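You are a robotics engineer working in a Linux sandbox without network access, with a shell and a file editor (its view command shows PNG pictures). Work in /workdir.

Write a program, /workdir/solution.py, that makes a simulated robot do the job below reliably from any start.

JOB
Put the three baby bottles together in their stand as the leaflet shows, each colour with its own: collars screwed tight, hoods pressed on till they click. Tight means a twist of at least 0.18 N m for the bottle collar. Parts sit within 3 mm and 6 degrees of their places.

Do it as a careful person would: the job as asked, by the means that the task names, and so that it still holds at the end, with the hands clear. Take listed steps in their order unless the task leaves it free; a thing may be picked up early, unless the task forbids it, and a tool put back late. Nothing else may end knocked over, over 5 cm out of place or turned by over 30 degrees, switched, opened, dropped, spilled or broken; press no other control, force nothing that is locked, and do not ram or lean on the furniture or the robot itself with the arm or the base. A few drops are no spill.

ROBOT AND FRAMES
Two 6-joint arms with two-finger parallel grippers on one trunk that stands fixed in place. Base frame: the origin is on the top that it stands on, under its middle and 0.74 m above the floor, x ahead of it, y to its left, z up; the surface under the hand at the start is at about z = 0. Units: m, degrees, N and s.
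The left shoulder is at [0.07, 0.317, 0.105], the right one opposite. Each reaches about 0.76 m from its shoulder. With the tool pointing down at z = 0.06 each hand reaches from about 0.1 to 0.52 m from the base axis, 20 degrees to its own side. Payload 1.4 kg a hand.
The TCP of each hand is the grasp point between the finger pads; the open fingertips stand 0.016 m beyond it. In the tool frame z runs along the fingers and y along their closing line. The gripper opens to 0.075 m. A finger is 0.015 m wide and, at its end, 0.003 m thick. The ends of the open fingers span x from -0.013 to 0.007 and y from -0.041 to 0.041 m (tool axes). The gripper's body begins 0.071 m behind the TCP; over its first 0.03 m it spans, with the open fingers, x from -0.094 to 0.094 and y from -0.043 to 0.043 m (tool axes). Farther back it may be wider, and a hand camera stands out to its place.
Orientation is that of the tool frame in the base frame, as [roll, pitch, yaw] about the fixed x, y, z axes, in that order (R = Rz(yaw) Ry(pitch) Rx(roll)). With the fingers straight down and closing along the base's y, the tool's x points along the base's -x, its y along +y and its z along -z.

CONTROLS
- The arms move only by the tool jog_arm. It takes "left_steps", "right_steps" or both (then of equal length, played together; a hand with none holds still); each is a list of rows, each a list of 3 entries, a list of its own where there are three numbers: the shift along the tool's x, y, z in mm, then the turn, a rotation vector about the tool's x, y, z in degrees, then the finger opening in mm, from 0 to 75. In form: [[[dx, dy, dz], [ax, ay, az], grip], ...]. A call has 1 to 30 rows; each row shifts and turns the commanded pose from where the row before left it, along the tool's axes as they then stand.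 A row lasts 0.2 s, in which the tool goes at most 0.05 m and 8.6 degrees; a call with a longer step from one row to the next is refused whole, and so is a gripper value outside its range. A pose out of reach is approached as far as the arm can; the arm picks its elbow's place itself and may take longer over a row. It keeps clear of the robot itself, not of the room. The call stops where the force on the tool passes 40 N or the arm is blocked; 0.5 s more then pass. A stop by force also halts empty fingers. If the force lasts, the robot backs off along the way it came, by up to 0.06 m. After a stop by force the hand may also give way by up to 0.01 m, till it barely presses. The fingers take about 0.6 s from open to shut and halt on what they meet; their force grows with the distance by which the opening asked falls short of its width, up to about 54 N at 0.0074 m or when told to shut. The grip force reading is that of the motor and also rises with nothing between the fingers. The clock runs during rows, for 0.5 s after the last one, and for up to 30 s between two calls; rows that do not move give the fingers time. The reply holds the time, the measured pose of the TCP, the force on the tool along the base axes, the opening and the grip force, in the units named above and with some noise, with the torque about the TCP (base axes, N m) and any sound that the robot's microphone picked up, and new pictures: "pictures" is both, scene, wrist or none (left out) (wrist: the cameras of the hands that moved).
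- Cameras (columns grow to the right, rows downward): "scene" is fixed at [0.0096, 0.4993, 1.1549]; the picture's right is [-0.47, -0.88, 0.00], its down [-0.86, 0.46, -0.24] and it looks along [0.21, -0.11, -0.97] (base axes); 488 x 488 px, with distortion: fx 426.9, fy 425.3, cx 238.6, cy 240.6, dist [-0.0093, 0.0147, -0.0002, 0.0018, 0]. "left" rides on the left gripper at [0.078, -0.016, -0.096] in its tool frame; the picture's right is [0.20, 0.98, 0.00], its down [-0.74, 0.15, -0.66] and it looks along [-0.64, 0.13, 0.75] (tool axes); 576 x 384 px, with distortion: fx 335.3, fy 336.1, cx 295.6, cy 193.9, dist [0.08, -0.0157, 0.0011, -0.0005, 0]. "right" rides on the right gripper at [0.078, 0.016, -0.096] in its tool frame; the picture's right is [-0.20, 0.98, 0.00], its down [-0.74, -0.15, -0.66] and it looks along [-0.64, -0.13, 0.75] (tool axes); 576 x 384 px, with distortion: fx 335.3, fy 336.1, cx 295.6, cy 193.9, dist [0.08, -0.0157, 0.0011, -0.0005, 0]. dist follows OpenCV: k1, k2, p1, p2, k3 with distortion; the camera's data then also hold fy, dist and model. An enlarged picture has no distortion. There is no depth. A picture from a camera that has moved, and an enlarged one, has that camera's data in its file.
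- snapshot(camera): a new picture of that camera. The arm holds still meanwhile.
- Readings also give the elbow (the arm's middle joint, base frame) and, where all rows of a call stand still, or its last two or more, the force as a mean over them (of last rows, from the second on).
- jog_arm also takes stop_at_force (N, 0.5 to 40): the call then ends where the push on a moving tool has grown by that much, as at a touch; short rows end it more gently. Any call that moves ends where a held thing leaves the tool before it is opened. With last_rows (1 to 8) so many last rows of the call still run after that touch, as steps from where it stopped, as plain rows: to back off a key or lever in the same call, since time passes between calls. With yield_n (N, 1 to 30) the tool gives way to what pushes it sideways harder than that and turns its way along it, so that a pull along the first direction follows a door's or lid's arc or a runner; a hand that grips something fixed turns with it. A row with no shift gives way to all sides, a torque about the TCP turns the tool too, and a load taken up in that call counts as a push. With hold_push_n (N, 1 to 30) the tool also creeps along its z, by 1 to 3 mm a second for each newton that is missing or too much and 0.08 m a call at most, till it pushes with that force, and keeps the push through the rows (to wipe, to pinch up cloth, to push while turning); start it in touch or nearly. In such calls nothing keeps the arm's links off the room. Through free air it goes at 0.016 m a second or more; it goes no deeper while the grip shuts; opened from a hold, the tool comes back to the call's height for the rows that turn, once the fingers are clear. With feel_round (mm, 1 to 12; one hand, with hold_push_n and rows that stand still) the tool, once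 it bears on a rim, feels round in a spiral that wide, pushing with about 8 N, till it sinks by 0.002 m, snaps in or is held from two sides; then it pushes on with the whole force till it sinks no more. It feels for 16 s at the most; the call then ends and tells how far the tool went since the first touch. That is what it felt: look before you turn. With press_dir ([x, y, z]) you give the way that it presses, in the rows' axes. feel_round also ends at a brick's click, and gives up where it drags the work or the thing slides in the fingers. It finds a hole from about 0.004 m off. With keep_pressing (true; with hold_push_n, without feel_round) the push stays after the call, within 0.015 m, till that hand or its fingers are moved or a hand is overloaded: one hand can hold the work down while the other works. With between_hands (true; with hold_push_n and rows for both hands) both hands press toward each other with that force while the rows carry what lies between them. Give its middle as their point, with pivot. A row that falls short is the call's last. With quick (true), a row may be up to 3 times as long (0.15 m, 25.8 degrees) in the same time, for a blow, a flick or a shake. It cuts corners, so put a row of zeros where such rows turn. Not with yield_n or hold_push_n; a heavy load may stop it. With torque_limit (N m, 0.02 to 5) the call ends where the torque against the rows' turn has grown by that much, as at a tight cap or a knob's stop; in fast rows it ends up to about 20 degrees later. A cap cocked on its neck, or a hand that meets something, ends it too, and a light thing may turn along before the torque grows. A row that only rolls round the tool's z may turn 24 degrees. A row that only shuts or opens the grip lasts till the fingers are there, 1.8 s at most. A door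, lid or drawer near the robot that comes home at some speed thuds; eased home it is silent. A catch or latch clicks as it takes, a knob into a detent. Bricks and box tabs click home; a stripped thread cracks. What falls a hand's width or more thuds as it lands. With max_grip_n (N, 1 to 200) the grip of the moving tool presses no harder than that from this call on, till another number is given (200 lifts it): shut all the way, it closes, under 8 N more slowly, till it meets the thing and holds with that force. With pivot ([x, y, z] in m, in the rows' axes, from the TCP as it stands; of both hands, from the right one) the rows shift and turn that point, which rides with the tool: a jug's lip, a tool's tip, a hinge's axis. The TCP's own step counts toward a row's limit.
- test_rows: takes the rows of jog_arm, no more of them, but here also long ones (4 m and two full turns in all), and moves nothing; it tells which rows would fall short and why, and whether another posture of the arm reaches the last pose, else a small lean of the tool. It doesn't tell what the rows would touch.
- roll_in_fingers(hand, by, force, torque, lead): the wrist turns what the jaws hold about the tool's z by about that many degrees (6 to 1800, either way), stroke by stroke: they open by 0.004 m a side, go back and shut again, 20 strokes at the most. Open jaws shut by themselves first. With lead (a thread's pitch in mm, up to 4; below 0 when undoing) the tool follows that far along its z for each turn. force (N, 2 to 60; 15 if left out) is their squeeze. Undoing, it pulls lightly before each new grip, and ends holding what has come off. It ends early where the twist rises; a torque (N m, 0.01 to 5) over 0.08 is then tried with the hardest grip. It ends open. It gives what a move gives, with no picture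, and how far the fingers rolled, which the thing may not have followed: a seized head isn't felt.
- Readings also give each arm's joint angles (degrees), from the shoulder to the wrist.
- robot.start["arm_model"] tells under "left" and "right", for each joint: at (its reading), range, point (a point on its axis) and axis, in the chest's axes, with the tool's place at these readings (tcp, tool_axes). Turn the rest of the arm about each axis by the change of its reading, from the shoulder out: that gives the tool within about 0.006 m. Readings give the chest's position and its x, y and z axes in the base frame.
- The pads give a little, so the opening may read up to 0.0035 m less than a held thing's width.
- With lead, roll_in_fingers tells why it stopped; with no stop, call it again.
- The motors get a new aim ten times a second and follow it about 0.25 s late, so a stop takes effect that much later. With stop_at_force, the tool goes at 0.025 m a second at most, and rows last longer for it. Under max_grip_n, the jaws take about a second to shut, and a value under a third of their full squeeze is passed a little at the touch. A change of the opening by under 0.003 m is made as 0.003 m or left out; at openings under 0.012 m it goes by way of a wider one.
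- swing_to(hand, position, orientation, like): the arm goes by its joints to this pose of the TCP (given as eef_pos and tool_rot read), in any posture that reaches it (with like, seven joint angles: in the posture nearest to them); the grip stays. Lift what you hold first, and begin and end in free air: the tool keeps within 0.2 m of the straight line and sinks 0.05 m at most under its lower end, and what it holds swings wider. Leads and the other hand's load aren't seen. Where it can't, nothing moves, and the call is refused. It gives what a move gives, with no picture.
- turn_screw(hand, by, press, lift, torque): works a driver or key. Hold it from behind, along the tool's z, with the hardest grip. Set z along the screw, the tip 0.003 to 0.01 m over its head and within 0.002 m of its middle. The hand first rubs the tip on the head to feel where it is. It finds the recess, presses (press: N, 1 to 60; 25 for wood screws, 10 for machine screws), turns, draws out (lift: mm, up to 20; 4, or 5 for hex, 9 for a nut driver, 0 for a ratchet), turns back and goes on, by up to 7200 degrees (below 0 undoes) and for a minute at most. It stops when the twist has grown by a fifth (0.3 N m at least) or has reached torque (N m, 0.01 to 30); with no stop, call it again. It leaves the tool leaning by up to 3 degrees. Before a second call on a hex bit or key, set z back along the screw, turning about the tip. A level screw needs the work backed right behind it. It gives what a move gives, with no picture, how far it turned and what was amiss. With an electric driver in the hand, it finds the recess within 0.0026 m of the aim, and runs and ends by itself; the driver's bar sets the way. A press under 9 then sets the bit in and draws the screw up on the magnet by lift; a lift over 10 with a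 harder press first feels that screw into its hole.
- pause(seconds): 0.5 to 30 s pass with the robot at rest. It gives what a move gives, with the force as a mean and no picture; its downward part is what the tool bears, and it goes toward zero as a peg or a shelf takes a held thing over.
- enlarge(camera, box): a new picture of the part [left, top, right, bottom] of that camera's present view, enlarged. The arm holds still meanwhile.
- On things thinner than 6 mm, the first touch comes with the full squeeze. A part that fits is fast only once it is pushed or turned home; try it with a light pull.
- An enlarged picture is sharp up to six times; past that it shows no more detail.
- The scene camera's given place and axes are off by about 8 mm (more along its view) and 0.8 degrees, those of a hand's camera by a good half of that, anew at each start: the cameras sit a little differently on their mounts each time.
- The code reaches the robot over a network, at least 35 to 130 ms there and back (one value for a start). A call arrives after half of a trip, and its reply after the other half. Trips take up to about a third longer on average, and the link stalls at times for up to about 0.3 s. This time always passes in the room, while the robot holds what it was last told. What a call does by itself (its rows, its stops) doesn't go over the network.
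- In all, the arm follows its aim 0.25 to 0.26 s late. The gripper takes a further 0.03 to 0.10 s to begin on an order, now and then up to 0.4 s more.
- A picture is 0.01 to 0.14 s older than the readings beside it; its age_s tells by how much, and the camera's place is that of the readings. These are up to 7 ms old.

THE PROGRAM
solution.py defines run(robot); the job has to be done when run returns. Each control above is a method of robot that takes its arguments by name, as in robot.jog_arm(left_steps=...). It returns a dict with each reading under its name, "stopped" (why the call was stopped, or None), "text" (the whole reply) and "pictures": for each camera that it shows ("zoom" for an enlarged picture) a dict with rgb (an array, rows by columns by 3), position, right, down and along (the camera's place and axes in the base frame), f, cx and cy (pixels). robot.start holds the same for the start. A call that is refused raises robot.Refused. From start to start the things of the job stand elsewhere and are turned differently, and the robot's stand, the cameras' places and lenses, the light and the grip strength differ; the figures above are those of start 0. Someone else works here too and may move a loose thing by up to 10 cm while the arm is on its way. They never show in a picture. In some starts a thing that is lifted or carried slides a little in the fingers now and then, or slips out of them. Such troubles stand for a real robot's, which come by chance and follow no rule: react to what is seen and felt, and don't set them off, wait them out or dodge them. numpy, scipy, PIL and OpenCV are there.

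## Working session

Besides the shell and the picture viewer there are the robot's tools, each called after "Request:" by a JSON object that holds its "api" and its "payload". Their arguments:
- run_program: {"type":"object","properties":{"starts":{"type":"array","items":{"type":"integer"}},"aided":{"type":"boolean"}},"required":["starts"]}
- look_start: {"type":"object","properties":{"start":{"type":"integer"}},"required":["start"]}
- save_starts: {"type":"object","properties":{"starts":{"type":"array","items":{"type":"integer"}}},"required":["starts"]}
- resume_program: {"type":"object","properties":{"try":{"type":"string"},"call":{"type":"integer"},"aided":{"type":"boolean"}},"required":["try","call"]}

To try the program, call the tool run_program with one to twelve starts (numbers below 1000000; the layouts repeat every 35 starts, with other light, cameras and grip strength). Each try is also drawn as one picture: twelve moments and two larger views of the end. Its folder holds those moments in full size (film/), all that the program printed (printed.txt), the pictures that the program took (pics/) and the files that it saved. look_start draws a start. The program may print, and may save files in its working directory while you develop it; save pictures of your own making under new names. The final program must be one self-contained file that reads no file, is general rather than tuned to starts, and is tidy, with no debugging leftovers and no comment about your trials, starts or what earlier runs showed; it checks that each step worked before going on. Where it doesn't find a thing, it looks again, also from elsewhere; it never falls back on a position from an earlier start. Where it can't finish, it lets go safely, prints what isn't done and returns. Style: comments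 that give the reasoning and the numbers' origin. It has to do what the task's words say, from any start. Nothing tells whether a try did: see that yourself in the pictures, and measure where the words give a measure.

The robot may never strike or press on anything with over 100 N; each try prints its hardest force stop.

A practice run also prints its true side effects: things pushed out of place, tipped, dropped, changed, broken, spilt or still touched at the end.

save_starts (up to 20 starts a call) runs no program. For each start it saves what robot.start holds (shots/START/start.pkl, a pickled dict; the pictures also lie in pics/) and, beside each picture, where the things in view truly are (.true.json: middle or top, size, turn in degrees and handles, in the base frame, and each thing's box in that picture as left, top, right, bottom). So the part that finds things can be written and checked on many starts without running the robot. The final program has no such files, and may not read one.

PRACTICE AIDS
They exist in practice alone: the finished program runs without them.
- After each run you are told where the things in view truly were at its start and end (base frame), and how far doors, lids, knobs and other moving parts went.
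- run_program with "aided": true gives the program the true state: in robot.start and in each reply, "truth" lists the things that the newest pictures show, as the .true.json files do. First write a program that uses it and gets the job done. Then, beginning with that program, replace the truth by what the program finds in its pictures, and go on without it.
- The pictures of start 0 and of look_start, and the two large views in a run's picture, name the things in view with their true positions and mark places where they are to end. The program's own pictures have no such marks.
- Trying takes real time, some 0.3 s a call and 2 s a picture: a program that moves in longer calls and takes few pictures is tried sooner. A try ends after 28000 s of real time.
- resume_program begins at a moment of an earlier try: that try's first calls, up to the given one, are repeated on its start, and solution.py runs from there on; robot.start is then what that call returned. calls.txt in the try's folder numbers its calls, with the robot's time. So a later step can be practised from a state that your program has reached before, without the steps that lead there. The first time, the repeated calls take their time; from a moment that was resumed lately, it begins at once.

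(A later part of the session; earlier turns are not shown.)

```bash
cd /workdir; cat src/00_head.py src/15_parts.py src/20_sight.py
```

```text
"""Assembles three baby bottles in their stand: bottle, vent, teat, collar (screwed tight), hood (clicked).

The arms' readings are degrees off and their joints are soft, while the fits leave 1 to 2 mm. So
everything is steered by the hand cameras: the parts' known outlines are fitted to the pictures'
edges, and one Kalman filter learns from each fit both where the part is and how the arm is off.
One arm works at a time, the other is folded away. Each step is checked by sight, by the grip's
width, by torque or by sound; after trouble the program looks again and takes the step anew.

Lengths are in m and angles in rad unless a comment or `rad(...)` says otherwise.
"""

from collections import Counter, namedtuple
from contextlib import suppress
from copy import copy

import cv2
import numpy as np
from scipy.linalg import block_diag
from scipy.ndimage import map_coordinates
from scipy.optimize import least_squares
from scipy.spatial import ConvexHull
from scipy.spatial.transform import Rotation

rad, deg, norm = np.radians, np.degrees, np.linalg.norm
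UP = np.array([0., 0., 1.])
SIDES = ("left", "right")
CHANCE = np.random.default_rng(0)


class Trouble(Exception):
    """A step did not come out as it should; the caller looks again and tries anew."""


# ------------------------------------------------------------------------------ geometry

def unit(v):
    return v / np.maximum(norm(v, axis=-1, keepdims=True), 1e-12)


def about(axis, angle):
    """Rotation matrices round coordinate axis 0, 1 or 2."""
    angle = np.asarray(angle, float)
    i, j = (axis + 1) % 3, (axis + 2) % 3
    R = np.zeros(angle.shape + (3, 3))
    R[..., axis, axis] = 1
    R[..., i, i] = R[..., j, j] = np.cos(angle)
    R[..., j, i] = np.sin(angle)
    R[..., i, j] = -R[..., j, i]
    return R


def turn(vector):
    return Rotation.from_rotvec(vector).as_matrix()


def turn_of(R):
    return Rotation.from_matrix(R).as_rotvec()


def apply(R, v):
    return (R @ np.asarray(v)[..., None])[..., 0]


def angle_between(a, b):
    return np.arccos(np.clip(np.sum(a * b, -1), -1, 1))


def swing(a, b):
    """The least rotation that takes direction a to direction b."""
    return turn(unit(np.cross(a, b) + [0, 1e-9, 0]) * angle_between(a, b)[..., None])


def frame(axis):
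    """The frame whose z is the axis and whose y is level."""
    return about(2, np.arctan2(axis[..., 1], axis[..., 0])) @ about(1, angle_between(axis, UP))


def ramp(x, low, high):
    return np.clip((x - low) / (high - low), 0, 1)


def camera_pose(picture):
    axes = np.array([picture["right"], picture["down"], picture["along"]]).T
    return np.array(picture["position"]), turn(turn_of(axes))


# ------------------------------------------------------------------------------ the parts
# Every part is a solid of revolution. OUTLINE: (radius, height) in mm up its opaque skin,
# measured on enlarged pictures. BULK: cylinders (radius, from, to) in mm that enclose it.
# A part's place is the middle of its foot, its axis points to its top.

OUTLINE = {
    "bottle": [(26, 54.7), (26, 82.6)],              # the rest of it is clear plastic
    "vent": [(0, 0), (3, 0), (4, 1), (4, 47.3), (15, 66.8), (15, 71), (18.4, 71), (18.4, 79.3),
             (8.6, 79.3), (8.6, 83), (0, 83)],
    "teat": [(0, 0), (18.5, 0), (18.5, 2.5), (13.8, 2.5), (13.8, 10.2), (12.9, 13), (6.4, 20.6),
             (5.2, 24), (6.2, 31.5), (5.6, 33.8), (3, 36.6), (0, 37)],
    "collar": [(20, 0), (25.4, 0), (26.1, 1.2), (26.1, 18.8), (25.5, 19.4), (22.3, 19.4), (22.5, 25.7),
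               (21.6, 26.7), (14.5, 26.7), (14.5, 24.7), (20, 24.7), (20, 0)],
    "hood": [(0, 45), (23, 45), (23, 0), (25.8, 0), (25.8, 40.7), (19.8, 46.6), (0, 46.6)],
    "ring": [(26.5, 0), (31, 0), (31, 23), (27.7, 23), (26.5, 21.4), (26.5, 0)]}
# A bottle's clear wall pales what lies behind it, so it counts as hiding that.
COVER = {**OUTLINE, "bottle": [(0, 0), (25.5, 0), (26, 85), (18.5, 98), (18.5, 110), (0, 110)]}
PRINTED = {"bottle": [(25.75, 15.4), (25.75, 27.8), (25.75, 40.2)]}       # the measuring lines
BULK = {"bottle": [(26, 0, 92), (19, 92, 110)], "vent": [(4.5, 0, 50), (11, 50, 61), (18.5, 61, 83)],
        "teat": [(18.5, 0, 2.5), (14, 0, 17), (6.5, 17, 37)], "collar": [(26.1, 0, 27)],
        "hood": [(26, 0, 47)], "ring": [(31, -8, 23)]}
MIDDLE = {"bottle": .0687, "vent": .062, "teat": .01, "collar": .013, "hood": .023, "ring": .012}    # of what shows
LYING = {"vent": 78, "teat": 113}                   # tilt of those that rest on their flange and their tip
COLOURS = ("green", "pink", "yellow")
KINDS = {"pink": ("ring", "bottle", "collar", "hood"), "green": ("ring", "bottle", "collar", "hood"),
         "yellow": ("ring", "bottle", "collar", "hood"), "blue": ("vent",), "beige": ("teat",)}
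PEG_TOP, PEG_RADIUS, PEG_PITCH = .044, .0085, .105  # the three drying pegs on one of the boards
BOARD = .008                                        # thickness of the boards and the stand's plate


class Thing:
    """A part in some frame: the base's, a camera's, or the tool's if an arm is its holder."""

    def __init__(self, kind, colour, place, axis, dent=0 * UP):
        self.kind, self.colour, self.place, self.axis = kind, colour, place, axis
        self.dent = dent                            # a grip flattens rubber along this, by its length squared
        self.holder, self.seated = None, False
        self.credit = 0                             # grows with each sighting, drops with each miss
        self.best = 0                               # its best score in any picture
        self.sense = 0                              # evidence that it is this way round
        self.rested = False                         # whether the filter knows that it touches the table

    def __str__(self):
        return f"{self.colour} {self.kind}"

    def at(self, height):
        return self.place + height * self.axis

    def middle(self):
        return self.at(MIDDLE[self.kind])

    def axes(self):
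        return (np.eye(3) - np.outer(self.dent, self.dent)) @ frame(self.axis)

    def state(self):
        return np.r_[self.place, self.axis]

    def nudge(self, change):
        self.place, self.axis = self.place + change[:3], unit(self.axis + change[3:])

    def carried(self, p, R):
        """The same part, seen from outside a frame that stands at p, R."""
        return Thing(self.kind, self.colour, p + R @ self.place, R @ self.axis, R @ self.dent)

    def within(self, p, R):
        return self.carried(-R.T @ p, R.T)

    def reversed(self):
        return Thing(self.kind, self.colour, self.at(2 * MIDDLE[self.kind]), -self.axis)

    def lowest(self):
        """Radius and height of the rim that comes nearest the table, and that rim's lowest z."""
        r, h = np.array(COVER[self.kind]).T / 1000
        z = self.place[2] + h * self.axis[2] - r * np.hypot(*self.axis[:2])
        return r[z.argmin()], h[z.argmin()], z.min()

    def highest(self):
        return -Thing(self.kind, self.colour, -self.place, -self.axis).lowest()[2]

    def spread(self, shift, tilt):
        """Covariance of the state for these likely shifts (m) and tilts (rad) about the middle."""
        lever = np.vstack([-MIDDLE[self.kind] * np.eye(3), np.eye(3)])
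        covariance = lever @ (tilt ** 2 * (np.eye(3) - np.outer(self.axis, self.axis)) + 1e-8 * np.eye(3)) @ lever.T
        covariance[:3, :3] += np.diag(np.square(shift) * np.ones(3))
        return covariance


# ------------------------------------------------------------------------------ pictures
# Colours are told by their tint, log(R/G) and log(B/G), taken against that of the wooden top, so
# that neither the light nor a camera's cast matters. Of the tint's two parts, `cold` runs from
# pink to green and `deep` from blue over grey and wood to yellow.

GRIPPER_ROW = 335                                   # from this row on the hand sees its own body


def tint(rgb):
    light = np.log(rgb + 4)
    return light[..., [0, 2]] - light[..., 1:2]


def blur(image, width):
    return cv2.GaussianBlur(image.astype(np.float32), (0, 0), width)


def sample(image, at):
    at = at.astype(np.float32)
    return cv2.remap(image, at[..., 0], at[..., 1], cv2.INTER_LINEAR, borderMode=cv2.BORDER_REPLICATE)


def wood_tint(views):
    """The commonest of the brownish tints."""
    pixels = np.concatenate([blur(view.rgb, 1.5)[::3, ::3].reshape(-1, 3) for view in views])
    counts, reds, blues = np.histogram2d(*tint(pixels[pixels[:, 1] > 50]).T, 120, [[0, .6], [-.8, -.2]])
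    i, j = np.unravel_index(blur(counts, 4).argmax(), counts.shape)
    return np.float32([reds[i] + .0025, blues[j] + .0025])


def undistorted(picture):
    """The picture as a plain pinhole camera would take it, and which of its pixels are real."""
    lens = np.array([[picture["f"], 0, picture["cx"]], [0, picture["fy"], picture["cy"]], [0, 0, 1]])
    plain = lens.copy()
    plain[1, 1] = picture["f"]
    maps = cv2.initUndistortRectifyMap(lens, np.array(picture["dist"], float), None, plain,
                                       picture["rgb"].shape[1::-1], cv2.CV_32FC1)
    real = cv2.remap(np.ones(maps[0].shape, np.uint8), *maps, cv2.INTER_NEAREST)
    real[GRIPPER_ROW:] = 0
    return (cv2.remap(picture["rgb"], *maps, cv2.INTER_CUBIC, borderMode=cv2.BORDER_REPLICATE),
            cv2.erode(real, np.ones((7, 7)), borderValue=0))


class View:
    """A hand camera's picture, with the arm's readings at that moment."""

    def __init__(self, arm, picture):
        self.arm, self.motors, self.slack, self.opening = arm, arm.motors, arm.slack.copy(), arm.opening
        self.f, self.centre = picture["f"], np.array([picture["cx"], picture["cy"]])
        self.rgb, self.real = undistorted(picture)

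    def developed(self):
        """A copy that also tells how much each pixel looks like each of the parts' colours."""
        view = copy(self)
        view.develop()
        return view

    def develop(self):
        self.image = blur(self.rgb, .7)
        red, blue = np.moveaxis(tint(self.image) - self.arm.wood, -1, 0)
        self.cold, self.deep = cold, deep = -.87 * red - .48 * blue, .48 * red - .87 * blue
        self.fingers = self.finger_mask()
        lit = ramp(self.image.max(2), 18, 35)
        # A teat is only 0.02 to 0.05 colder than the wood and the boards, so their level is taken locally.
        smooth, level = blur(cold, 1.8), np.zeros((96, 144), np.float32)
        small, usable = smooth[::4, ::4], ((self.image[..., 1] > 50) & ~self.fingers)[::4, ::4]
        for band in (.03, .02, .012, .012):
            plain = usable & (small - level < band) & (level - small < .02 + band / 3)
            level = blur(small * plain, 8) / (blur(plain, 8) + 1e-3)
        above = smooth - cv2.resize(level, cold.shape[::-1])
        # A sheen takes most of the depth out of yellow plastic, but leaves it 0.25 colder than the wood.
        sheen = ramp(self.image.max(2), 150, 220) * ramp(cold, .1, .22) * ramp(-cold, -.5, -.35)
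        self.likeness = {name: (lit * like).astype(np.float32) for name, like in {
            "green": ramp(cold - .6 * np.maximum(deep, 0), .1, .45) * ramp(deep, -.6, -.45),
            "pink": ramp(-cold, .08, .32),
            "yellow": ramp(deep + .25 * sheen, .2, .6) * ramp(cold, .03, .15),
            "blue": ramp(-deep, .38, .58) * ramp(cold, 0, .05) * ramp(-cold, -.45, -.3),
            "beige": ramp(above, .005, .024) * ramp(-above, -.14, -.09) * ramp(deep, -.24, -.14)
            * ramp(-deep, -.4, -.28)}.items()}

    def finger_mask(self):
        place, axes = self.arm.camera()
        mask = np.zeros_like(self.real)
        for flip in ([1, 1, 1], [1, -1, 1]):
            for piece in FINGER_PIECES:
                corners = self.pixel(((piece.points + [0, self.opening / 2, 0]) * flip - place) @ axes)
                cv2.fillConvexPoly(mask, cv2.convexHull(corners.round().astype(np.int32)), 1)
        return cv2.dilate(mask, np.ones((7, 7))) >= self.real

    def pose(self, faults=None):
        """The camera's true place and axes, for one set of faults or a stack of them."""
        arm = self.arm
        faults = arm.faults if faults is None else faults
        p, R = forward(arm.foot(faults), self.motors + joint_error(self.motors, self.slack, faults))
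        place, axes = arm.camera(faults)
        return p + apply(R, place), R @ axes

    def pixel(self, points):
        return points[..., :2] / np.maximum(points[..., 2:], .01) * self.f + self.centre

    def ray(self, pixels):
        return np.concatenate([(pixels - self.centre) / self.f, np.ones(pixels.shape[:-1] + (1,))], -1)

    def covers(self, pixels):
        return sample(self.real, pixels[None])[0] > 0

    def hidden(self, points):
        place, axes = self.arm.camera()
        return behind_fingers(place, points @ axes.T + place, self.opening)


# ------------------------------------------------------------------------------ fitting a part to a picture
# Here things are given in the camera's frame. A part's edges are of three sorts: its RIM against
# the background, a CREASE between two of its faces, and a printed LINE.

RIM, CREASE, LINE = range(3)
GOOD = .5                                           # share of edges that must match; true fits get 0.7 to 1
Edges = namedtuple("Edges", "points pixels normals lengths sorts share")
Sighting = namedtuple("Sighting", "thing covariance score share")


def cast(thing, rays, outlines=OUTLINE):
    """Depth at which each ray meets the part's skin from outside (inf if not), and which piece of it."""
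    inward = np.linalg.inv(thing.axes())
    (ox, oy, oz), (dx, dy, dz) = -inward @ thing.place, inward @ rays.T
    outline = np.array(outlines[thing.kind])[..., None] / 1000
    (r0, h0), (r1, h1) = outline[:-1].swapaxes(0, 1), outline[1:].swapaxes(0, 1)
    h1 = np.where(h0 == h1, h0 + 1e-5, h1)          # a flat face is a very blunt cone
    slope = (r1 - r0) / (h1 - h0)
    apex = r0 + slope * (oz - h0)
    a, b = dx * dx + dy * dy - (slope * dz) ** 2, ox * dx + oy * dy - apex * slope * dz
    with np.errstate(all="ignore"):
        t = (-b - np.sign(h1 - h0) * np.sqrt(b * b - a * (ox * ox + oy * oy - apex * apex))) / a
        h = oz + t * dz
        t = np.where(((h - h0) * (h - h1) <= 0) & (t > 0), t, np.inf)
    return t.min(0), t.argmin(0)


def edges_of(view, thing, others):
    """Points on the edges that the part shows, past the fingers and the other things."""
    axes = thing.axes()
    eye, outline = np.linalg.solve(axes, -thing.place), np.array(OUTLINE[thing.kind]) / 1000
    printed = np.array(PRINTED.get(thing.kind, [])).reshape(-1, 2) / 1000
    points, strokes = [], []                        # each point stands for a short stroke of its edge
    for r, h in [*np.unique(outline[outline[:, 0] > 0], axis=0), *printed]:
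        count = int(r / .0005) + 6
        x, y = np.cos(np.arange(count) * 2 * np.pi / count), np.sin(np.arange(count) * 2 * np.pi / count)
        if thing.kind == "bottle":                  # its far side is too pale through the plastic
< truncated lines 322-332 >
...d(r0 * out + h0 * UP + (np.arange(count)[:, None] + .5) * stroke)
            strokes.append(np.tile(stroke, (count, 1)))
    points, strokes = thing.place + np.concatenate(points) @ axes.T, np.concatenate(strokes) @ axes.T
    sorts = np.r_[sorts, np.full(len(points) - len(sorts), RIM)]
    if not len(points):
        return Edges(*[np.zeros(0)] * 5, 0)
    pixels = view.pixel(points)
    along = view.pixel(points + strokes / 2) - view.pixel(points - strokes / 2)
    lengths, normals, depth = norm(along, axis=1), unit(along[:, ::-1] * [1, -1]), points[:, 2]

    # A ray just on either side of each point tells what sort of edge it lies on, if any.
    aside = normals * np.maximum(.3, .00012 * view.f / depth)[:, None]
    reach, piece = (x.reshape(2, -1) for x in cast(thing, view.ray(np.r_[pixels - aside, pixels + aside])))
    hit, faces = np.isfinite(reach), unit(np.diff(outline, axis=0))
    normals[hit[1] & ~hit[0]] *= -1
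    front = reach.min(0) > depth - .004
    rim = (hit[0] != hit[1]) & front & (sorts == RIM)
    crease = hit.all(0) & front & (reach.min(0) < depth + .004) & (sorts == RIM)
    crease &= ((faces[piece[0]] * faces[piece[1]]).sum(1) < .8) | (reach.max(0) > depth + .01)
    sorts[crease] = CREASE
    whole = lengths[rim].sum() + 1e-9
    if thing.kind == "bottle":                      # end on, hardly anything of it shows
        whole /= max(ramp(np.hypot(*unit(eye - MIDDLE["bottle"] * UP)[:2]), .2, .5), .01)
    keep = (rim | crease | (sorts == LINE) & ~hit.any(0)) & view.covers(pixels) & (depth > .02)
    keep[keep] = ~view.hidden(points[keep])
    for other in others:
        if keep.any() and angle_between(unit(other.middle()), unit(thing.middle())) < (
                .075 / norm(other.middle()) + .065 / norm(thing.middle())):
            at = np.nonzero(keep)[0]
            beyond = cast(other, view.ray(pixels[at] + 3 * normals[at]))[0]
            keep[at] = cast(other, view.ray(pixels[at] - 2 * normals[at]), COVER)[0] > depth[at] - .002
            if other.colour == thing.colour:
                sorts[at[np.isfinite(beyond) & (sorts[at] == RIM)]] = CREASE
    share = lengths[rim & keep].sum() / whole
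    return Edges(points[keep], pixels[keep], normals[keep], lengths[keep], sorts[keep], share)


def edge_evidence(view, edges, colour, span, faint):
    """Along each edge point's normal: where the picture has edges, and how well they suit."""
    steps = np.arange(-span - 3, span + 3.1, .5)
    across, sorts = edges.normals[:, None, ::-1] * [1, -1], edges.sorts[:, None]
    at = edges.pixels[:, None] + steps[:, None] * edges.normals[:, None]

    def profile(image):
        return (sample(image, at - 1.5 * across) + sample(image, at) + sample(image, at + 1.5 * across)) / 3

    rgb, like = profile(view.image), profile(view.likeness[colour])
    change = norm(rgb[:, 7:-5] - rgb[:, 5:-7], axis=2)
    contrast = change / (rgb[:, 6:-6].mean(2) + 25)
    inside, outside = like[:, 1:-11], like[:, 11:-1]
    # A teat's edge against wood has a third of the contrast of the coloured parts' edges.
    sharp = np.minimum(contrast / (.06 if colour == "beige" else .18), 1) * .8 + .2 * np.minimum(2 * contrast, 1)
    suits = np.where(sorts == RIM, np.maximum(inside - outside, np.maximum(.1 * inside, .45 * faint)) * sharp,
                     .6 * np.maximum(np.minimum(inside, outside), .6 * faint) * np.minimum(contrast / .2, 1))
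    if (sorts == LINE).any():
        ink = profile({"yellow": .6 * view.deep + .4 * view.cold, "green": view.cold, "pink": -view.cold}[colour])
        ridge = ink[:, 6:-6] - np.maximum(ink[:, 1:-11], ink[:, 11:-1])
        suits = np.where(sorts == LINE, .8 * ramp(ridge, .01, .08), suits)
        change = np.where(sorts == LINE, ink[:, 6:-6], change)
    before, here, after = change[:, :-2], change[:, 1:-1], change[:, 2:]
    between = .25 * np.clip((before - after) / np.minimum(before - 2 * here + after, -1e-9), -1, 1)
    return steps[7:-7] + between, suits[:, 1:-1] * ((here >= after) & (here > before))


def edge_rates(view, edges, thing):
    """How far each edge point moves along its normal per change of the thing's state."""
    points, normals = edges.points, edges.normals
    pull = np.c_[normals, -(normals * points[:, :2]).sum(1) / points[:, 2]] * view.f / points[:, 2:]
    return np.c_[pull, np.cross(np.cross(points - thing.place, pull), thing.axis)]


def best_shift(view, edges, colour, reach, faint):
    """The shift in the picture that puts the most of the part's colour just inside its rim."""
    rim = np.nonzero(edges.sorts == RIM)[0][::2]
    step = max(1.5, reach / 12)
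    grid = np.stack(np.meshgrid(*2 * [np.arange(-12, 13) * step]), -1).reshape(-1, 1, 2)
    grid = grid[norm(grid[:, 0], axis=1) <= reach]

    def sides(image, wide):
        return [sample(image, edges.pixels[rim] + grid + way * wide * edges.normals[rim]) for way in (-1, 1)]

    gain = sum(np.subtract(*sides(view.likeness[colour], wide)) for wide in (1 + step / 2, 2 + 1.5 * step))
    if faint:
        inside, outside = sides(view.image, .5 + step / 2)
        gain += 2 * ramp(norm(inside - outside, axis=2) / (inside.mean(2) + 25), .03, .15)
    return grid[np.argmax(gain @ edges.lengths[rim] * (1 - .3 * (norm(grid[:, 0], axis=1) / reach) ** 2)), 0]


def fit(view, guess, covariance, others=(), faint=False):
    """Draw a guess with this covariance onto the picture's edges. None if too little of it shows.
    For a part whose tint is `faint`, any edge counts for something."""
    thing = guess.carried(np.zeros(3), np.eye(3))
    scale = view.f / max(thing.middle()[2], .03)
    belief = np.linalg.inv(4 * covariance + guess.spread(.003, rad(4)))
    for stage, span in enumerate((0, 7, 5, 3.5, 2.5)):
        edges = edges_of(view, thing, others)
        if (edges.sorts == RIM).sum() < 8:
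            return None
        rates = edge_rates(view, edges, thing)
        if stage == 0:
            doubt = np.sqrt(np.einsum("ij,jk,ik->i", rates, covariance, rates)[edges.sorts == RIM].mean())
            thing.place += np.r_[best_shift(view, edges, thing.colour, np.clip(3 * doubt, 4, 50), faint) / scale, 0]
            continue
        span *= max(1, scale / 1800)
        offsets, suits = edge_evidence(view, edges, thing.colour, round(span), faint)
        change = np.zeros(6)
        # Each point is drawn to the edges near it, and "near" narrows from round to round.
        for near in span * np.array([.6, .4, .3, .22]):
            off = offsets - (rates @ change)[:, None]
            pulls = suits * np.exp(-.5 * (off / near) ** 2)
            total = pulls.sum(1) + .15
            weights = np.minimum(edges.lengths, 4) / 12 / total / near ** 2      # one independent value in 12 px
            information = rates.T @ (rates * (weights * pulls.sum(1))[:, None]) + belief
            change = np.linalg.solve(information, rates.T @ (weights * (pulls * offsets).sum(1))
                                     + belief @ (guess.state() - thing.state()))
        thing.nudge(change)
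    matched = (np.minimum(2 * suits, 1) * (abs(off) < 1 + .0003 * scale)).max(1)
    counts = edges.lengths * np.array([1, .15, .3])[edges.sorts]
    # The outlines and the lens are good to about 0.2 mm across the view and 0.6 % along it;
    # the width of squeezed rubber tells little of its distance.
    floor = thing.spread(.0002 + .25 / scale, rad(.8))
    floor[:3, :3] += np.outer(thing.middle(), thing.middle()) * (.006 + .03 * thing.dent.any()) ** 2
    floor[3:, 3:] += np.outer(thing.axis, thing.axis)
    return Sighting(thing, np.linalg.inv(information) + floor, matched @ counts / counts.sum(), edges.share)


def silhouette(view, thing, step=2):
    """A grid of pixels round the part, and which of them it covers."""
    middle = thing.middle()
    reach = {"vent": .068, "teat": .033}.get(thing.kind, .042) * view.f * norm(middle) / middle[2] ** 2
    ticks = np.arange(-reach, reach, max(step, reach / 22))
    grid = view.pixel(middle) + np.stack(np.meshgrid(ticks, ticks), -1)
    return grid, np.isfinite(cast(thing, view.ray(grid.reshape(-1, 2)))[0]).reshape(grid.shape[:2])


def tilted(tilt, count):
    """Axes at this tilt (degrees), spread evenly all round."""
    return list(about(2, 2 * np.pi * np.arange(count) / count) @ about(1, rad(tilt)) @ UP)


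def resting_axes(kind, dropped):
    """The ways in which a part may lie about: upright, with one side up on a board's edge, on its
    side, or on its head."""
    axes = [UP] + tilted(18, 6 * (kind in ("teat", "collar", "hood")))
    if kind in ("bottle", "vent") or dropped and kind != "ring":
        axes += tilted(LYING.get(kind, 90), 16)
    return axes + [-UP] * (dropped and kind in ("vent", "collar", "hood"))


def any_axes(kind):
    """Axes some 25 degrees apart, for a part that has caught on something in its fall."""
    tilts = np.arange(0, 91 if kind == "bottle" else 181, 22.5)     # a bottle's band is the same both ways
    return [axis for tilt in tilts for axis in tilted(tilt, max(round(16 * np.sin(rad(tilt))), 1))]


def apparent_size(view, thing):
    grid, covered = silhouette(view, thing)
    return covered.sum() * (grid[0, 1, 0] - grid[0, 0, 0]) ** 2


def overlap(view, thing, patch, centre=None):
    """Common share of a patch and a part's silhouette; given the patch's centre, the part is
    first moved onto it."""
    grid, covered = silhouette(view, thing)
    size, area = covered.sum() * (grid[0, 1, 0] - grid[0, 0, 0]) ** 2, patch.sum()
    if not .22 * size < area < 2.5 * size:
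        return 0
    if centre is not None:
        shift = centre - grid[covered].mean(0)
        grid, thing.place = grid + shift, thing.place + np.r_[shift * thing.middle()[2] / view.f, 0]
    common = sample(patch, grid)[covered].mean() * size
    return common / (size + area - common)


def evenness(view, thing):
    """Over a teat the tint varies by under 0.02; over print and patterned cloth, by 0.03 and more."""
    grid, covered = silhouette(view, thing)
    covered &= sample(np.uint8(view.fingers), grid) == 0
    return ramp(-sample(view.cold, grid)[covered].std(), -.05, -.02) if covered.any() else 0


def identify(view, patch, centre, colour, known, dropped):
    """The sighting that best accounts for a coloured patch, if any does."""
    (p, R), merit, best = view.pose(), 0, None
    ray = R @ view.ray(centre)
    spot = p - ray * p[2] / min(ray[2], -1e-3)
    faint = colour == "beige"                       # on wood, only a teat's lit side has a tint of its own
    # Parts lie on the table. If none fits well there, a dropped one may have caught on something.
    cases = [(kind, False) for kind in KINDS[colour] if norm(spot - p) < .6 and -.1 < spot[0] < .8]
    cases += [(kind, True) for kind, _ in cases if (colour, kind) in dropped]
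    for kind, caught in cases:
        if caught and merit > .8:
            break
        guesses = []
        for axis in any_axes(kind) if caught else resting_axes(kind, (colour, kind) in dropped):
            thing = Thing(kind, colour, np.zeros(3), axis)
            thing.place[2] = BOARD / 2 - thing.lowest()[2]
            way = ray * (thing.middle()[2] - p[2]) / ray[2]
            thing.place += p + way - thing.middle()
            if caught:                              # as near as the patch's size says, up to a stack's height
                nearer = 1 - np.sqrt(apparent_size(view, thing.within(p, R)) / patch.sum())
                thing.place -= way * np.clip(nearer, 0, min(.14 / abs(way[2]), .7))
            thing = thing.within(p, R)
            guesses.append((overlap(view, thing, patch, centre) + .1 * (axis[2] > .99 and not caught), thing))
        for common, thing in sorted(guesses, key=lambda guess: -guess[0])[:4 + 2 * caught]:
            spread = thing.spread(np.array([.003, .003, .012]), rad(8))
            sighting = common > (.25 if faint else .35) and fit(view, thing, spread, known, faint)
            if sighting and sighting.share > .6:
                common = overlap(view, sighting.thing, patch)
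                common = common ** .3 * evenness(view, sighting.thing) if faint else common ** .5
                if sighting.score * common - .1 * caught > merit:
                    merit, best = sighting.score * common - .1 * caught, sighting
    return best if merit > GOOD else None


def discover(view, known, wanted, dropped):
    """Sightings of parts in the coloured patches that the known things do not account for."""
    found = []
    for colour in sorted({colour for colour, _ in wanted}):
        # A teat's patch is ragged, and streaks in the wood are as pale as it, though narrow.
        smooth, narrow, levels = (2.5, 7, (.55, .28)) if colour == "beige" else (1, 2, (.5,))
        like = blur(view.likeness[colour], smooth) * ~view.fingers
        for level in levels:
            for thing in known + [sighting.thing for sighting in found]:
                if thing.colour == colour:
                    grid, covered = silhouette(view, thing)
                    for x, y in grid[covered]:
                        cv2.circle(like, (round(x), round(y)), int(grid[0, 1, 0] - grid[0, 0, 0]) + 3, 0, -1)
            patches = cv2.morphologyEx(np.uint8(like > level), cv2.MORPH_OPEN, np.ones((narrow, narrow)))
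            _, labels, boxes, centres = cv2.connectedComponentsWithStats(patches)
            sightings = [identify(view, np.float32(labels == i), centres[i], colour, known, dropped)
                         for i in np.nonzero(boxes[:, cv2.CC_STAT_AREA] > 150)[0] if i]
            found += [sighting for sighting in sightings if sighting and (colour, sighting.thing.kind) in wanted]
    return found


def mount_misfit(views):
    """The fingers are the one dark thing that stays put in all of an arm's pictures. Returns a
    function of the faults: how far (px) their modelled outline lies from that dark patch's."""
    view = views[0]
    grey = np.percentile([v.rgb.mean(2) for v in views], 70, axis=0).astype(np.float32)
    low, high = cv2.erode(grey, np.ones((7, 7))), cv2.dilate(grey, np.ones((7, 7)))
    dark = np.uint8(np.where(high > 1.7 * low, 2 * grey < low + high, grey < .55 * np.median(grey[:100])))
    dark = cv2.morphologyEx(dark, cv2.MORPH_CLOSE, np.ones((5, 5)))
    outside = blur(cv2.distanceTransform(1 - dark, cv2.DIST_L2, 0) - cv2.distanceTransform(dark, cv2.DIST_L2, 0), 1)
    z = np.r_[16, 16, np.arange(14, -40, -4)]
    x0, x1, y0, y1 = (np.interp(-z, -FINGER[:, 0], FINGER[:, i]) for i in (1, 2, 3, 4))
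    ridges = np.r_[np.c_[x0, y0, z], np.c_[x1, y1, z]] / 1000 + [0, view.opening / 2, 0]
    ridges = np.r_[ridges, ridges * [1, -1, 1]]

    def misfit(faults):
        place, axes = view.arm.camera(faults)
        pixels = view.pixel((ridges - place) @ axes)
        distances = map_coordinates(outside, pixels.T[::-1], order=1, mode="nearest")
        return distances * ramp(GRIPPER_ROW - pixels[:, 1], 0, 20)

    return misfit
```

```bash
cd /workdir; sed -n 1,360p src/60_job.py
```

```text
# ------------------------------------------------------------------------------ the job

# The leaflet's order. A stack is a ring and what stands in it.
PARTS = ("bottle", "vent", "teat", "collar", "hood")
PITCH, TIGHT = .003, .0975                          # the thread's pitch, and the tight collar's foot over the bottle's
BULB, PINCH = .0122, .0095                          # a teat's bulb, and the opening asked to hold it with some 10 N
ATTEMPTS = 16                                       # for each part in one round; a change of grip counts as one


def next_sort(stack):
    """The colour and kind of the part that an unfinished stack takes next."""
    kind = PARTS[len(stack) - 1]
    return {"vent": "blue", "teat": "beige"}.get(kind, stack[0].colour), kind


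def base_of(stack, kind):
    return stack[0] if kind == "bottle" else stack[:2][-1]


def seat_of(stack, kind):
    """Where the foot of a part belongs. The parts of a stack are tied in the filter, so the top
    one, which was seen last, tells as well as any."""
    return np.r_[stack[-1].place[:2], base_of(stack, kind).place[2] + HANDLING[kind].seat]


class Planner(Scout):
    """Chooses arms and grips."""

    def seating(self, arm, grip, stack):
        """The ease of putting a part in its seat with this grip, and the tool's axes for it."""
        how, lean = HANDLING[grip.kind], lean_of(grip)
        if not how.leans[0] - 10 < lean < how.leans[1] + 10 or height_of(grip) < how.lowest:
            return 0, None
        score, R = ease(arm, self.room(arm, stack), grip, (seat_of(stack, grip.kind) + how.drop * UP)[None],
                        UP[None], how.clear - how.drop)
        outside = max(how.leans[0] - lean, lean - how.leans[1], 0)
        liking = 1 - abs(abs(lean) - how.best) / 200 - .2 * (lean < 0) - outside / 25
        return score.max() * liking, R[0, score.argmax()]

    def relays(self, part, stack):
        """Poses on bare wood in which the part could be put down to be gripped anew, and how
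        easily it would get to its seat from each."""
        long = part.kind in ("bottle", "vent")
        spots = np.array([np.r_[spot, 0] for spot in self.table.spots(.06 if long else .04)]).reshape(-1, 3)
        others = np.array([t.middle() for t in self.world.things if t is not part and not t.holder])
        reach = norm(spots[:, None] - list(BASE.values()), axis=-1).min(1)
        alone = norm(spots[:, None, :2] - others[:, :2], axis=-1).min(1) > .1
        spots = spots[(reach > .17) & (reach < .5) & (spots[:, 0] > .14) & (spots[:, 0] < self.leaflet[0] - .08)
                      & (spots[:, 1] > self.wall + .2) & alone]
        if not len(spots):
            raise Trouble("no free place on the table")
        chosen = [spots[norm(spots - stack[0].place, axis=1).argmin()]]
        while len(chosen) < min(len(spots), 12):    # spread out, but near the stand for choice
            apart = norm(spots[:, None] - chosen, axis=-1).min(1)
            chosen.append(spots[np.argmax(apart / (.15 + norm(spots - stack[0].place, axis=1)) ** 2)])
        # On its side a part may roll. Let go at a tilt, it rights itself: this keeps within three
        # quarters of the angle at which its middle would be over its foot's edge. A vent can't
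        # stand, and let go with its tube a little raised it drops onto its side.
        axes = tilted(LYING.get(part.kind, 90), 16)
        if part.kind == "vent":
            axes, ends = axes + tilted(105, 16), np.arange(32) % 16
        else:
            for tilt in range(0, {"bottle": 15, "hood": 45}.get(part.kind, 60), 15):
                axes += tilted(tilt, 12 if tilt else 1)
            ends = np.minimum(np.arange(len(axes)), 16)                 # the pose in which each comes to rest
        poses = [Thing(part.kind, part.colour, 0 * UP, axis) for axis in axes]
        places = np.array(chosen)[:, None] - [pose.middle() * [1, 1, 0] + pose.lowest()[2] * UP for pose in poses]
        axes = np.broadcast_to(axes, places.shape)
        resting = [x[:, :ends.max() + 1].reshape(-1, 3) for x in (places, axes)]
        # From a pose that leads nowhere it is at least within easy reach for another change of grip.
        onward = .14 - .1 * norm(resting[0] - [.3, stack[0].place[1], 0], axis=1) + .02 * resting[1][:, 2]
        for arm in self.arms:
            for grip in (grip_on(part, lean) for lean in range(-65, 66, 10)):
                final = self.seating(arm, grip, stack)[0]
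                if final > FEASIBLE:
                    score = ease(arm, self.room(arm, [part]), grip, *resting, LIFT)[0].max(1)
                    onward = np.maximum(onward, np.minimum(score, final))
        onward = onward.reshape(len(chosen), -1)[:, ends]
        onward *= np.interp(axes[..., 2], *(([-.25, 0], [.4, 1]) if long else ([0, .7, .97, 1], [.3, .5, .7, 1])))
        return places.reshape(-1, 3), axes.reshape(-1, 3), onward.ravel()

    def relay(self, arm, grip, part, relays):
        """The best of these poses for a grip: its worth, place, axis and the tool's axes."""
        places, axes, onward = relays
        score, R = ease(arm, self.room(arm, [part]), grip, places, axes, LIFT)
        worth = np.minimum(score, onward[:, None] + .1 * score * onward[:, None]) * (score > FEASIBLE)
        i, j = np.unravel_index(worth.argmax(), worth.shape)
        return worth[i, j], places[i], axes[i], R[i, j]

    def choose_grip(self, part, stack, spare=SPARE):
        """The arm, grip, tool's axes and spare opening that take the part to its seat, or else to a
        relay; None if none do."""
        picks = []
        for arm in self.arms:
            room = self.room(arm, [part])
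            for rank, height in enumerate(HANDLING[part.kind].heights):
                for grip in filter(fits_hand, (grip_on(part, lean, height) for lean in range(-145, 146, 5))):
                    opening = width_of(grip) + spare
                    score, R = ease(arm, room, grip, part.place[None], part.axis[None], LIFT, opening)
                    if score.max() > FEASIBLE:
                        picks.append((score.max() * .8 ** rank, arm, grip, R[0, score.argmax()]))
        picks.sort(key=lambda pick: -pick[0])

        def both(first, second):
            return (min(first, second) + .1 * (first + second)) * (second > 0)

        finals = [self.seating(arm, grip, stack)[0] for _, arm, grip, _ in picks]
        worths = [both(pick[0], final * (final > FEASIBLE + .05)) for pick, final in zip(picks, finals)]
        if picks and max(worths) < .5:
            relays, tried = self.relays(part, stack), set()
            for i, (score, arm, grip, _) in enumerate(picks):
                sort = arm, round(lean_of(grip) / 15), round(height_of(grip), 2)
                if sort not in tried and (len(tried) < 16 or max(worths) <= 0):
                    tried.add(sort)
                    worths[i] = max(worths[i], .6 * both(score, self.relay(arm, grip, part, relays)[0]))
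        if max(worths, default=0) > 0:
            return *picks[np.argmax(worths)][1:], spare
        return self.choose_grip(part, stack, SNUG) if spare > SNUG else None

    def choose_push(self, part, dragging=False):
        """The arm, the tool's axes, and the start and end of a push with the shut fingertips that
        takes a part a few centimetres toward more room and easier reach. Pushes are drawn at random.
        With no room behind the part, the fingertips come down on it or into it and drag it."""
        n = 6000
        way, heading, roll = about(2, CHANCE.uniform(0, 2 * np.pi, (3, n)))
        way, R = way[..., 0], heading @ about(1, np.pi - CHANCE.uniform(0, rad(65), n)) @ roll
        height = part.highest() - .009 if dragging else max(part.lowest()[2], 0) + .012
        middle = np.r_[part.middle()[:2], height] - R @ TIPS
        starts = middle - CHANCE.uniform(.025, .08, (n, 1)) * way * (not dragging)
        ends = middle + (.05 if dragging else .02) * way
        own = part_balls(part)
        tracks = own[:, :3] + np.array([0, .015, .03, .045])[:, None, None, None] * way[:, None]
        choices = []
        for arm in self.arms:
            room, rest = self.room(arm, [part] * dragging), self.room(arm, [part])
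            balls, gaps = hand_balls(arm.side, 0), rest.gap(tracks, own[:, 3])
            q = inverse(arm.foot(), np.array([starts + LIFT * upward(R), starts, ends]), R)
            usable = (arm.leeway(q).min(0) > .08) & (abs(R[:, 2, 1]) < .6) & (gaps.min(0) > min(gaps[0, 0], 0) - .002)
            for i in np.nonzero(usable & ~arm.bars(q).any(0))[0][:400]:
                free = min(*room.gap_at(arm.foot(), q[:2, i], balls), *rest.gap_at(arm.foot(), q[2:, i], balls))
                if free > .004:
                    # The hands reach best about 0.33 m from their feet.
                    far = abs(norm(tracks[-1, i, 0] - list(BASE.values()), axis=1).min() - .33)
                    choices.append((gaps[-1, i] + min(free, .01) - .6 * far - .2 * norm(ends[i] - starts[i]),
                                    arm, R[i], starts[i], ends[i]))
        if choices:
            return max(choices, key=lambda choice: choice[0])[1:]
        if dragging:
            raise Trouble(f"no grip on the {part}, and no way to push it")
        return self.choose_push(part, True)

    def choose_stroke(self, stack):
        """The arm and grip with the widest free swing round the collar: also the azimuths of its
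        start and end, and one between them at which the hand can come down."""
        collar, choices = stack[-1], []
        places = stack[1].place + np.outer([HANDLING["collar"].seat, TIGHT], UP)
        for arm in self.arms:
            room = self.room(arm, stack)
            for lean in range(10, 45, 5):
                grip = grip_on(collar, lean)
                free = ease(arm, room, grip, places, np.array([UP, UP]), 0, OPEN)[0].min(0) > .35
                way_in = ease(arm, room, grip, places[:1], UP[None], LIFT, OPEN)[0][0]
                for i in np.nonzero(free & (way_in > FEASIBLE))[0]:
                    ahead, back = (min(np.cumprod(np.roll(free, -i)[:0:-1][::way]).sum(), 8) for way in (-1, 1))
                    choices.append((ahead + back + 4 * way_in[i] - lean / 10 + 2 * (arm is self.busy),
                                    arm, grip, AZIMUTHS[i] + rad(10) * np.array([ahead, 0, -back])))
        if not choices:
            raise Trouble(f"no room to turn the {collar}")
        return max(choices, key=lambda choice: choice[0])[1:]


class Job(Planner):
    def __init__(self, robot):
        super().__init__(robot)
        self.fast = set()                           # names of the tight collars and of the hoods that have clicked
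        self.attempts = Counter()                   # by colour and stage
        self.serving = None                         # the colour that is being worked on

    # -------------------------------------------------------------------------- picking and placing

    def hover(self, arm, p, R, rise, extra=.02):
        """Go to `rise` above a pose, or somewhat higher if the arm reaches."""
        q = inverse(arm.foot(), p + np.linspace(rise, rise + extra, 5)[:, None] * upward(R), R)
        good = (arm.leeway(q) > .05) & (self.room(arm).gap_at(arm.foot(), np.nan_to_num(q), arm.balls()) > .005)
        if arm.leeway(q[:1]) < 0:
            raise Trouble(f"the {arm.side} arm does not reach")
        arm.goal = q[0]
        self.go(arm, q[np.nonzero(good)[0].max(initial=0)])

    def lift(self, arm, rise):
        """Rise by as much of this as the arm can."""
        p, R = arm.pose()
        lifts = np.arange(.005, rise + .001, .005)
        reached = np.cumprod(arm.leeway(inverse(arm.foot(), p + lifts[:, None] * upward(R), R)) > .015).sum()
        if reached:
            arm.expect(arm.slide(p + lifts[reached - 1] * upward(R), R))
            arm.rebase()

    def lower(self, arm, p, R, step, force):
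        """Go down to a pose, or to a touch; returns how far short that is. The joints' friction can
        feel like a touch, but only once."""
        for _ in range(2):
            through = arm.slide(p, R, step, stop_at_force=force)
            short = (arm.pose()[0] - p)[2]
            if short < (.004 if through else .002):
                break
            arm.expect(through or "row's line" in arm.halt)
        return short

    def holds(self, arm, grip):
        # The pads give by up to 3.5 mm. Empty jaws go to the opening asked and rest there with no force.
        return -.006 < arm.opening - width_of(grip) < .004 and arm.reading("gripper_force") > 2

    def pick(self, part, arm, grip, R, spare):
        arm.grip, ground = width_of(grip) + spare, 0

        def pose():
            p, R_now = tool_for(grip, part.place, part.axis, R)
            # Of slanting jaws the lower one has to touch first: the upper one would roll the part out.
            p = p + .006 * R_now[2, 1] * R_now[:, 1]
            dig = max(part.lowest()[2] + .001 + lowest_finger(R_now, arm.grip), ground) - p[2]
            # The fingertips reach 9 mm beyond the middle of the pads: any higher, they would miss the axis.
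            if dig > .0095:
                raise Trouble(f"the fingers do not get down round the {part}")
            return p + max(dig, 0) * upward(R_now), R_now

        def check(may_be_dark):
            for _ in range(3):
                before = part.middle()
                if self.look(arm).get(part) == 0 and not may_be_dark or part not in self.world.things:
                    arm.goal = None
                    raise Trouble(f"the {part} is no longer where it was")
                if norm(part.middle() - before) < .005:
                    break

        self.hover(arm, *pose(), LIFT)
        check(False)
        p, R = pose()                               # the close look may have moved it toward something
        way = inverse(arm.foot(), p + np.linspace(0, LIFT, 4)[:, None] * upward(R), R)
        if self.room(arm, [part]).gap_at(arm.foot(), way, arm.balls()).min() < -.001:
            raise Trouble(f"no room for the hand round the {part}")
        arm.settle(p + (LIFT - .01) * upward(R), R, .002, 2)
        self.lower(arm, p, R, .012, 12)
        touched = bool(arm.halt)                    # the table or a board, whose friction would keep the jaws open
        check(True)                                 # it now lies in the hand's shadow
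        ground = (arm.pose()[0][2] + .001) * touched
        arm.settle(*pose(), .0012, 2)
        arm.set_grip(PINCH * (part.kind == "teat"), HANDLING[part.kind].force)
        if not self.holds(arm, grip):
            raise Trouble(f"the grip on the {part} failed at {1000 * arm.opening:.0f} mm")
        # The jaws have centred it and turned it square to themselves. A teat's bulb gives, and all of it with it.
        held, height = part.within(*arm.pose()), height_of(grip)
        axis = unit(held.axis * [1, 0, 1])
        dent = np.array([0, np.sqrt(np.clip(1 - arm.opening / BULB, .01, .3)), 0]) * (part.kind == "teat")
        arm.gripped = Thing(part.kind, part.colour, held.at(height) * [1, 0, 1] - height * axis, axis, dent)
        arm.load = part
        self.fast.discard(str(part))
        self.world.renew(part, arm.gripped, .002, rad(4), arm)
        if part.colour in COLOURS:                  # there is only one of it
            for twin in self.best(part.colour, part.kind):
                if twin is not part:
                    self.world.remove(twin)

    def try_lift(self, arm, stack):
        """A collar that is gripped over its seat may have caught the thread, and the bottle would come up
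        with it. So it first rises by less than the ring's 22 mm, and goes back unless it is seen to be free."""
        (p, R), (ring, bottle, *_), collar = arm.pose(), stack, arm.load
        self.lift(arm, .015)
        self.world.shake(stack[1:], .008 * UP)
        shown = self.look(arm)
        free = shown.get(collar) and shown.get(bottle) and bottle.place[2] - ring.place[2] < .007
        self.world.shake(stack[1:], .02 * UP)
        self.world.tie(bottle, ring, HANDLING["bottle"].seat, [.01, .01, .0004], rad(10))
        if not free:
            self.lower(arm, p - .002 * UP, R, .004, 8)
            self.let_go(arm, seat_of(stack, "collar"), UP, LIFT + .015)
            raise Trouble(f"the {collar} does not come off its bottle")

    def watch(self, arm, stack=()):
        """Look at the held part, which may have slid in the fingers, and at the stack below it. All
        pictures show the part alike and share their errors, so each starts from the grip as taken."""
        part = arm.load
        for shift, tilt in ((.0015, 4), (.006, 12)):
            if not self.holds(arm, arm.gripped):
                raise Trouble(f"the {part} has slipped")
            self.world.renew(part, arm.gripped, np.array([shift, .0007, shift]), rad(tilt), arm)
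            shown = self.look(arm)
            if shown.get(part) != 0:
                break
        if tilt > 4 and (shown.get(part) or 0) > .7:
            arm.gripped = copy(part)
        if stack and shown.get(part) == 0:
            raise Trouble(f"the {part} does not lie in the fingers as it did")
        standing = [score for thing, score in shown.items() if thing.seated]
        if stack and 0 in standing and not any(standing):           # all of the stand that should show is missing
            stack[-1].credit = -SURE
        if stack and stack[-1].credit < 0 and not shown.get(stack[-1]):
            raise Trouble(f"the {stack[-1]} is no longer where it was")

    def release(self, arm, place, axis):
        """The held part is expected to come to rest like this."""
        part, arm.load = arm.load, None
        self.world.renew(part, Thing(part.kind, part.colour, place, axis), .003, rad(6))
        part.credit, part.best, part.sense = 1.9 * SURE, 0, .15

    def let_go(self, arm, place, axis, rise):
        self.release(arm, place, axis)
        arm.set_grip(width_of(arm.gripped) + SPARE)
        self.lift(arm, rise)

    def set_down(self, arm, stack):
        part = arm.load
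        worth, place, axis, R = self.relay(arm, part, part, self.relays(part, stack))
        if worth <= 0:
            raise Trouble(f"no place to put the {part} down")
        self.hover(arm, *tool_for(part, place, axis, R), LIFT)
        self.watch(arm)
        p, R = tool_for(part, place, axis, R)
        p[2] = max(p[2], lowest_finger(R, arm.opening + SPARE) + .002)
        arm.settle(p + .012 * UP, R, .0015, 3)
        self.lower(arm, p - .0015 * UP, R, .004, 6)
        down = part.carried(*arm.pose())
        if axis[2] < .9:
            self.world.dropped.add((part.colour, part.kind))
        if axis[2] > .5:
            down.place[2], down.axis = down.lowest()[2], UP
        self.let_go(arm, down.place, down.axis, LIFT + .02)
        self.look(arm)

    def nudge(self, part):
        arm, R, start, end = self.choose_push(part)
        arm.set_grip(0, 10)
        self.hover(arm, start, R, LIFT)
        short = self.lower(arm, start, R, .006, 6)
        if short < .014:                            # if they have come down on the part, they keep some weight on it
            arm.slide(end + max(short - .004, 0) * UP, R, .006, stop_at_force=10)
        self.world.dropped.add((part.colour, part.kind))
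        self.world.lose(part)
        self.lift(arm, LIFT + .02)

    def put(self, arm, stack, R):
        """Lower the held part into its seat, steering by pictures that show both."""
        part, how = arm.load, HANDLING[arm.load.kind]

        def pose(rise):
            return tool_for(part, seat_of(stack, part.kind) + rise * UP, UP, R)

        def line_up(rise, within):
            for _ in range(4):
                self.watch(arm, stack)
                if self.on_top(stack) and self.on_top(stack).credit > SURE:
                    raise Trouble(f"there is a {part} in that place already")
                held = part.carried(*arm.pose())
                off = held.place - seat_of(stack, part.kind) - rise * UP
                if norm(off[:2]) < within and abs(off[2]) < .003 and angle_between(held.axis, UP) < rad(2):
                    break
                arm.settle(*pose(rise), .8 * within, 3)
```

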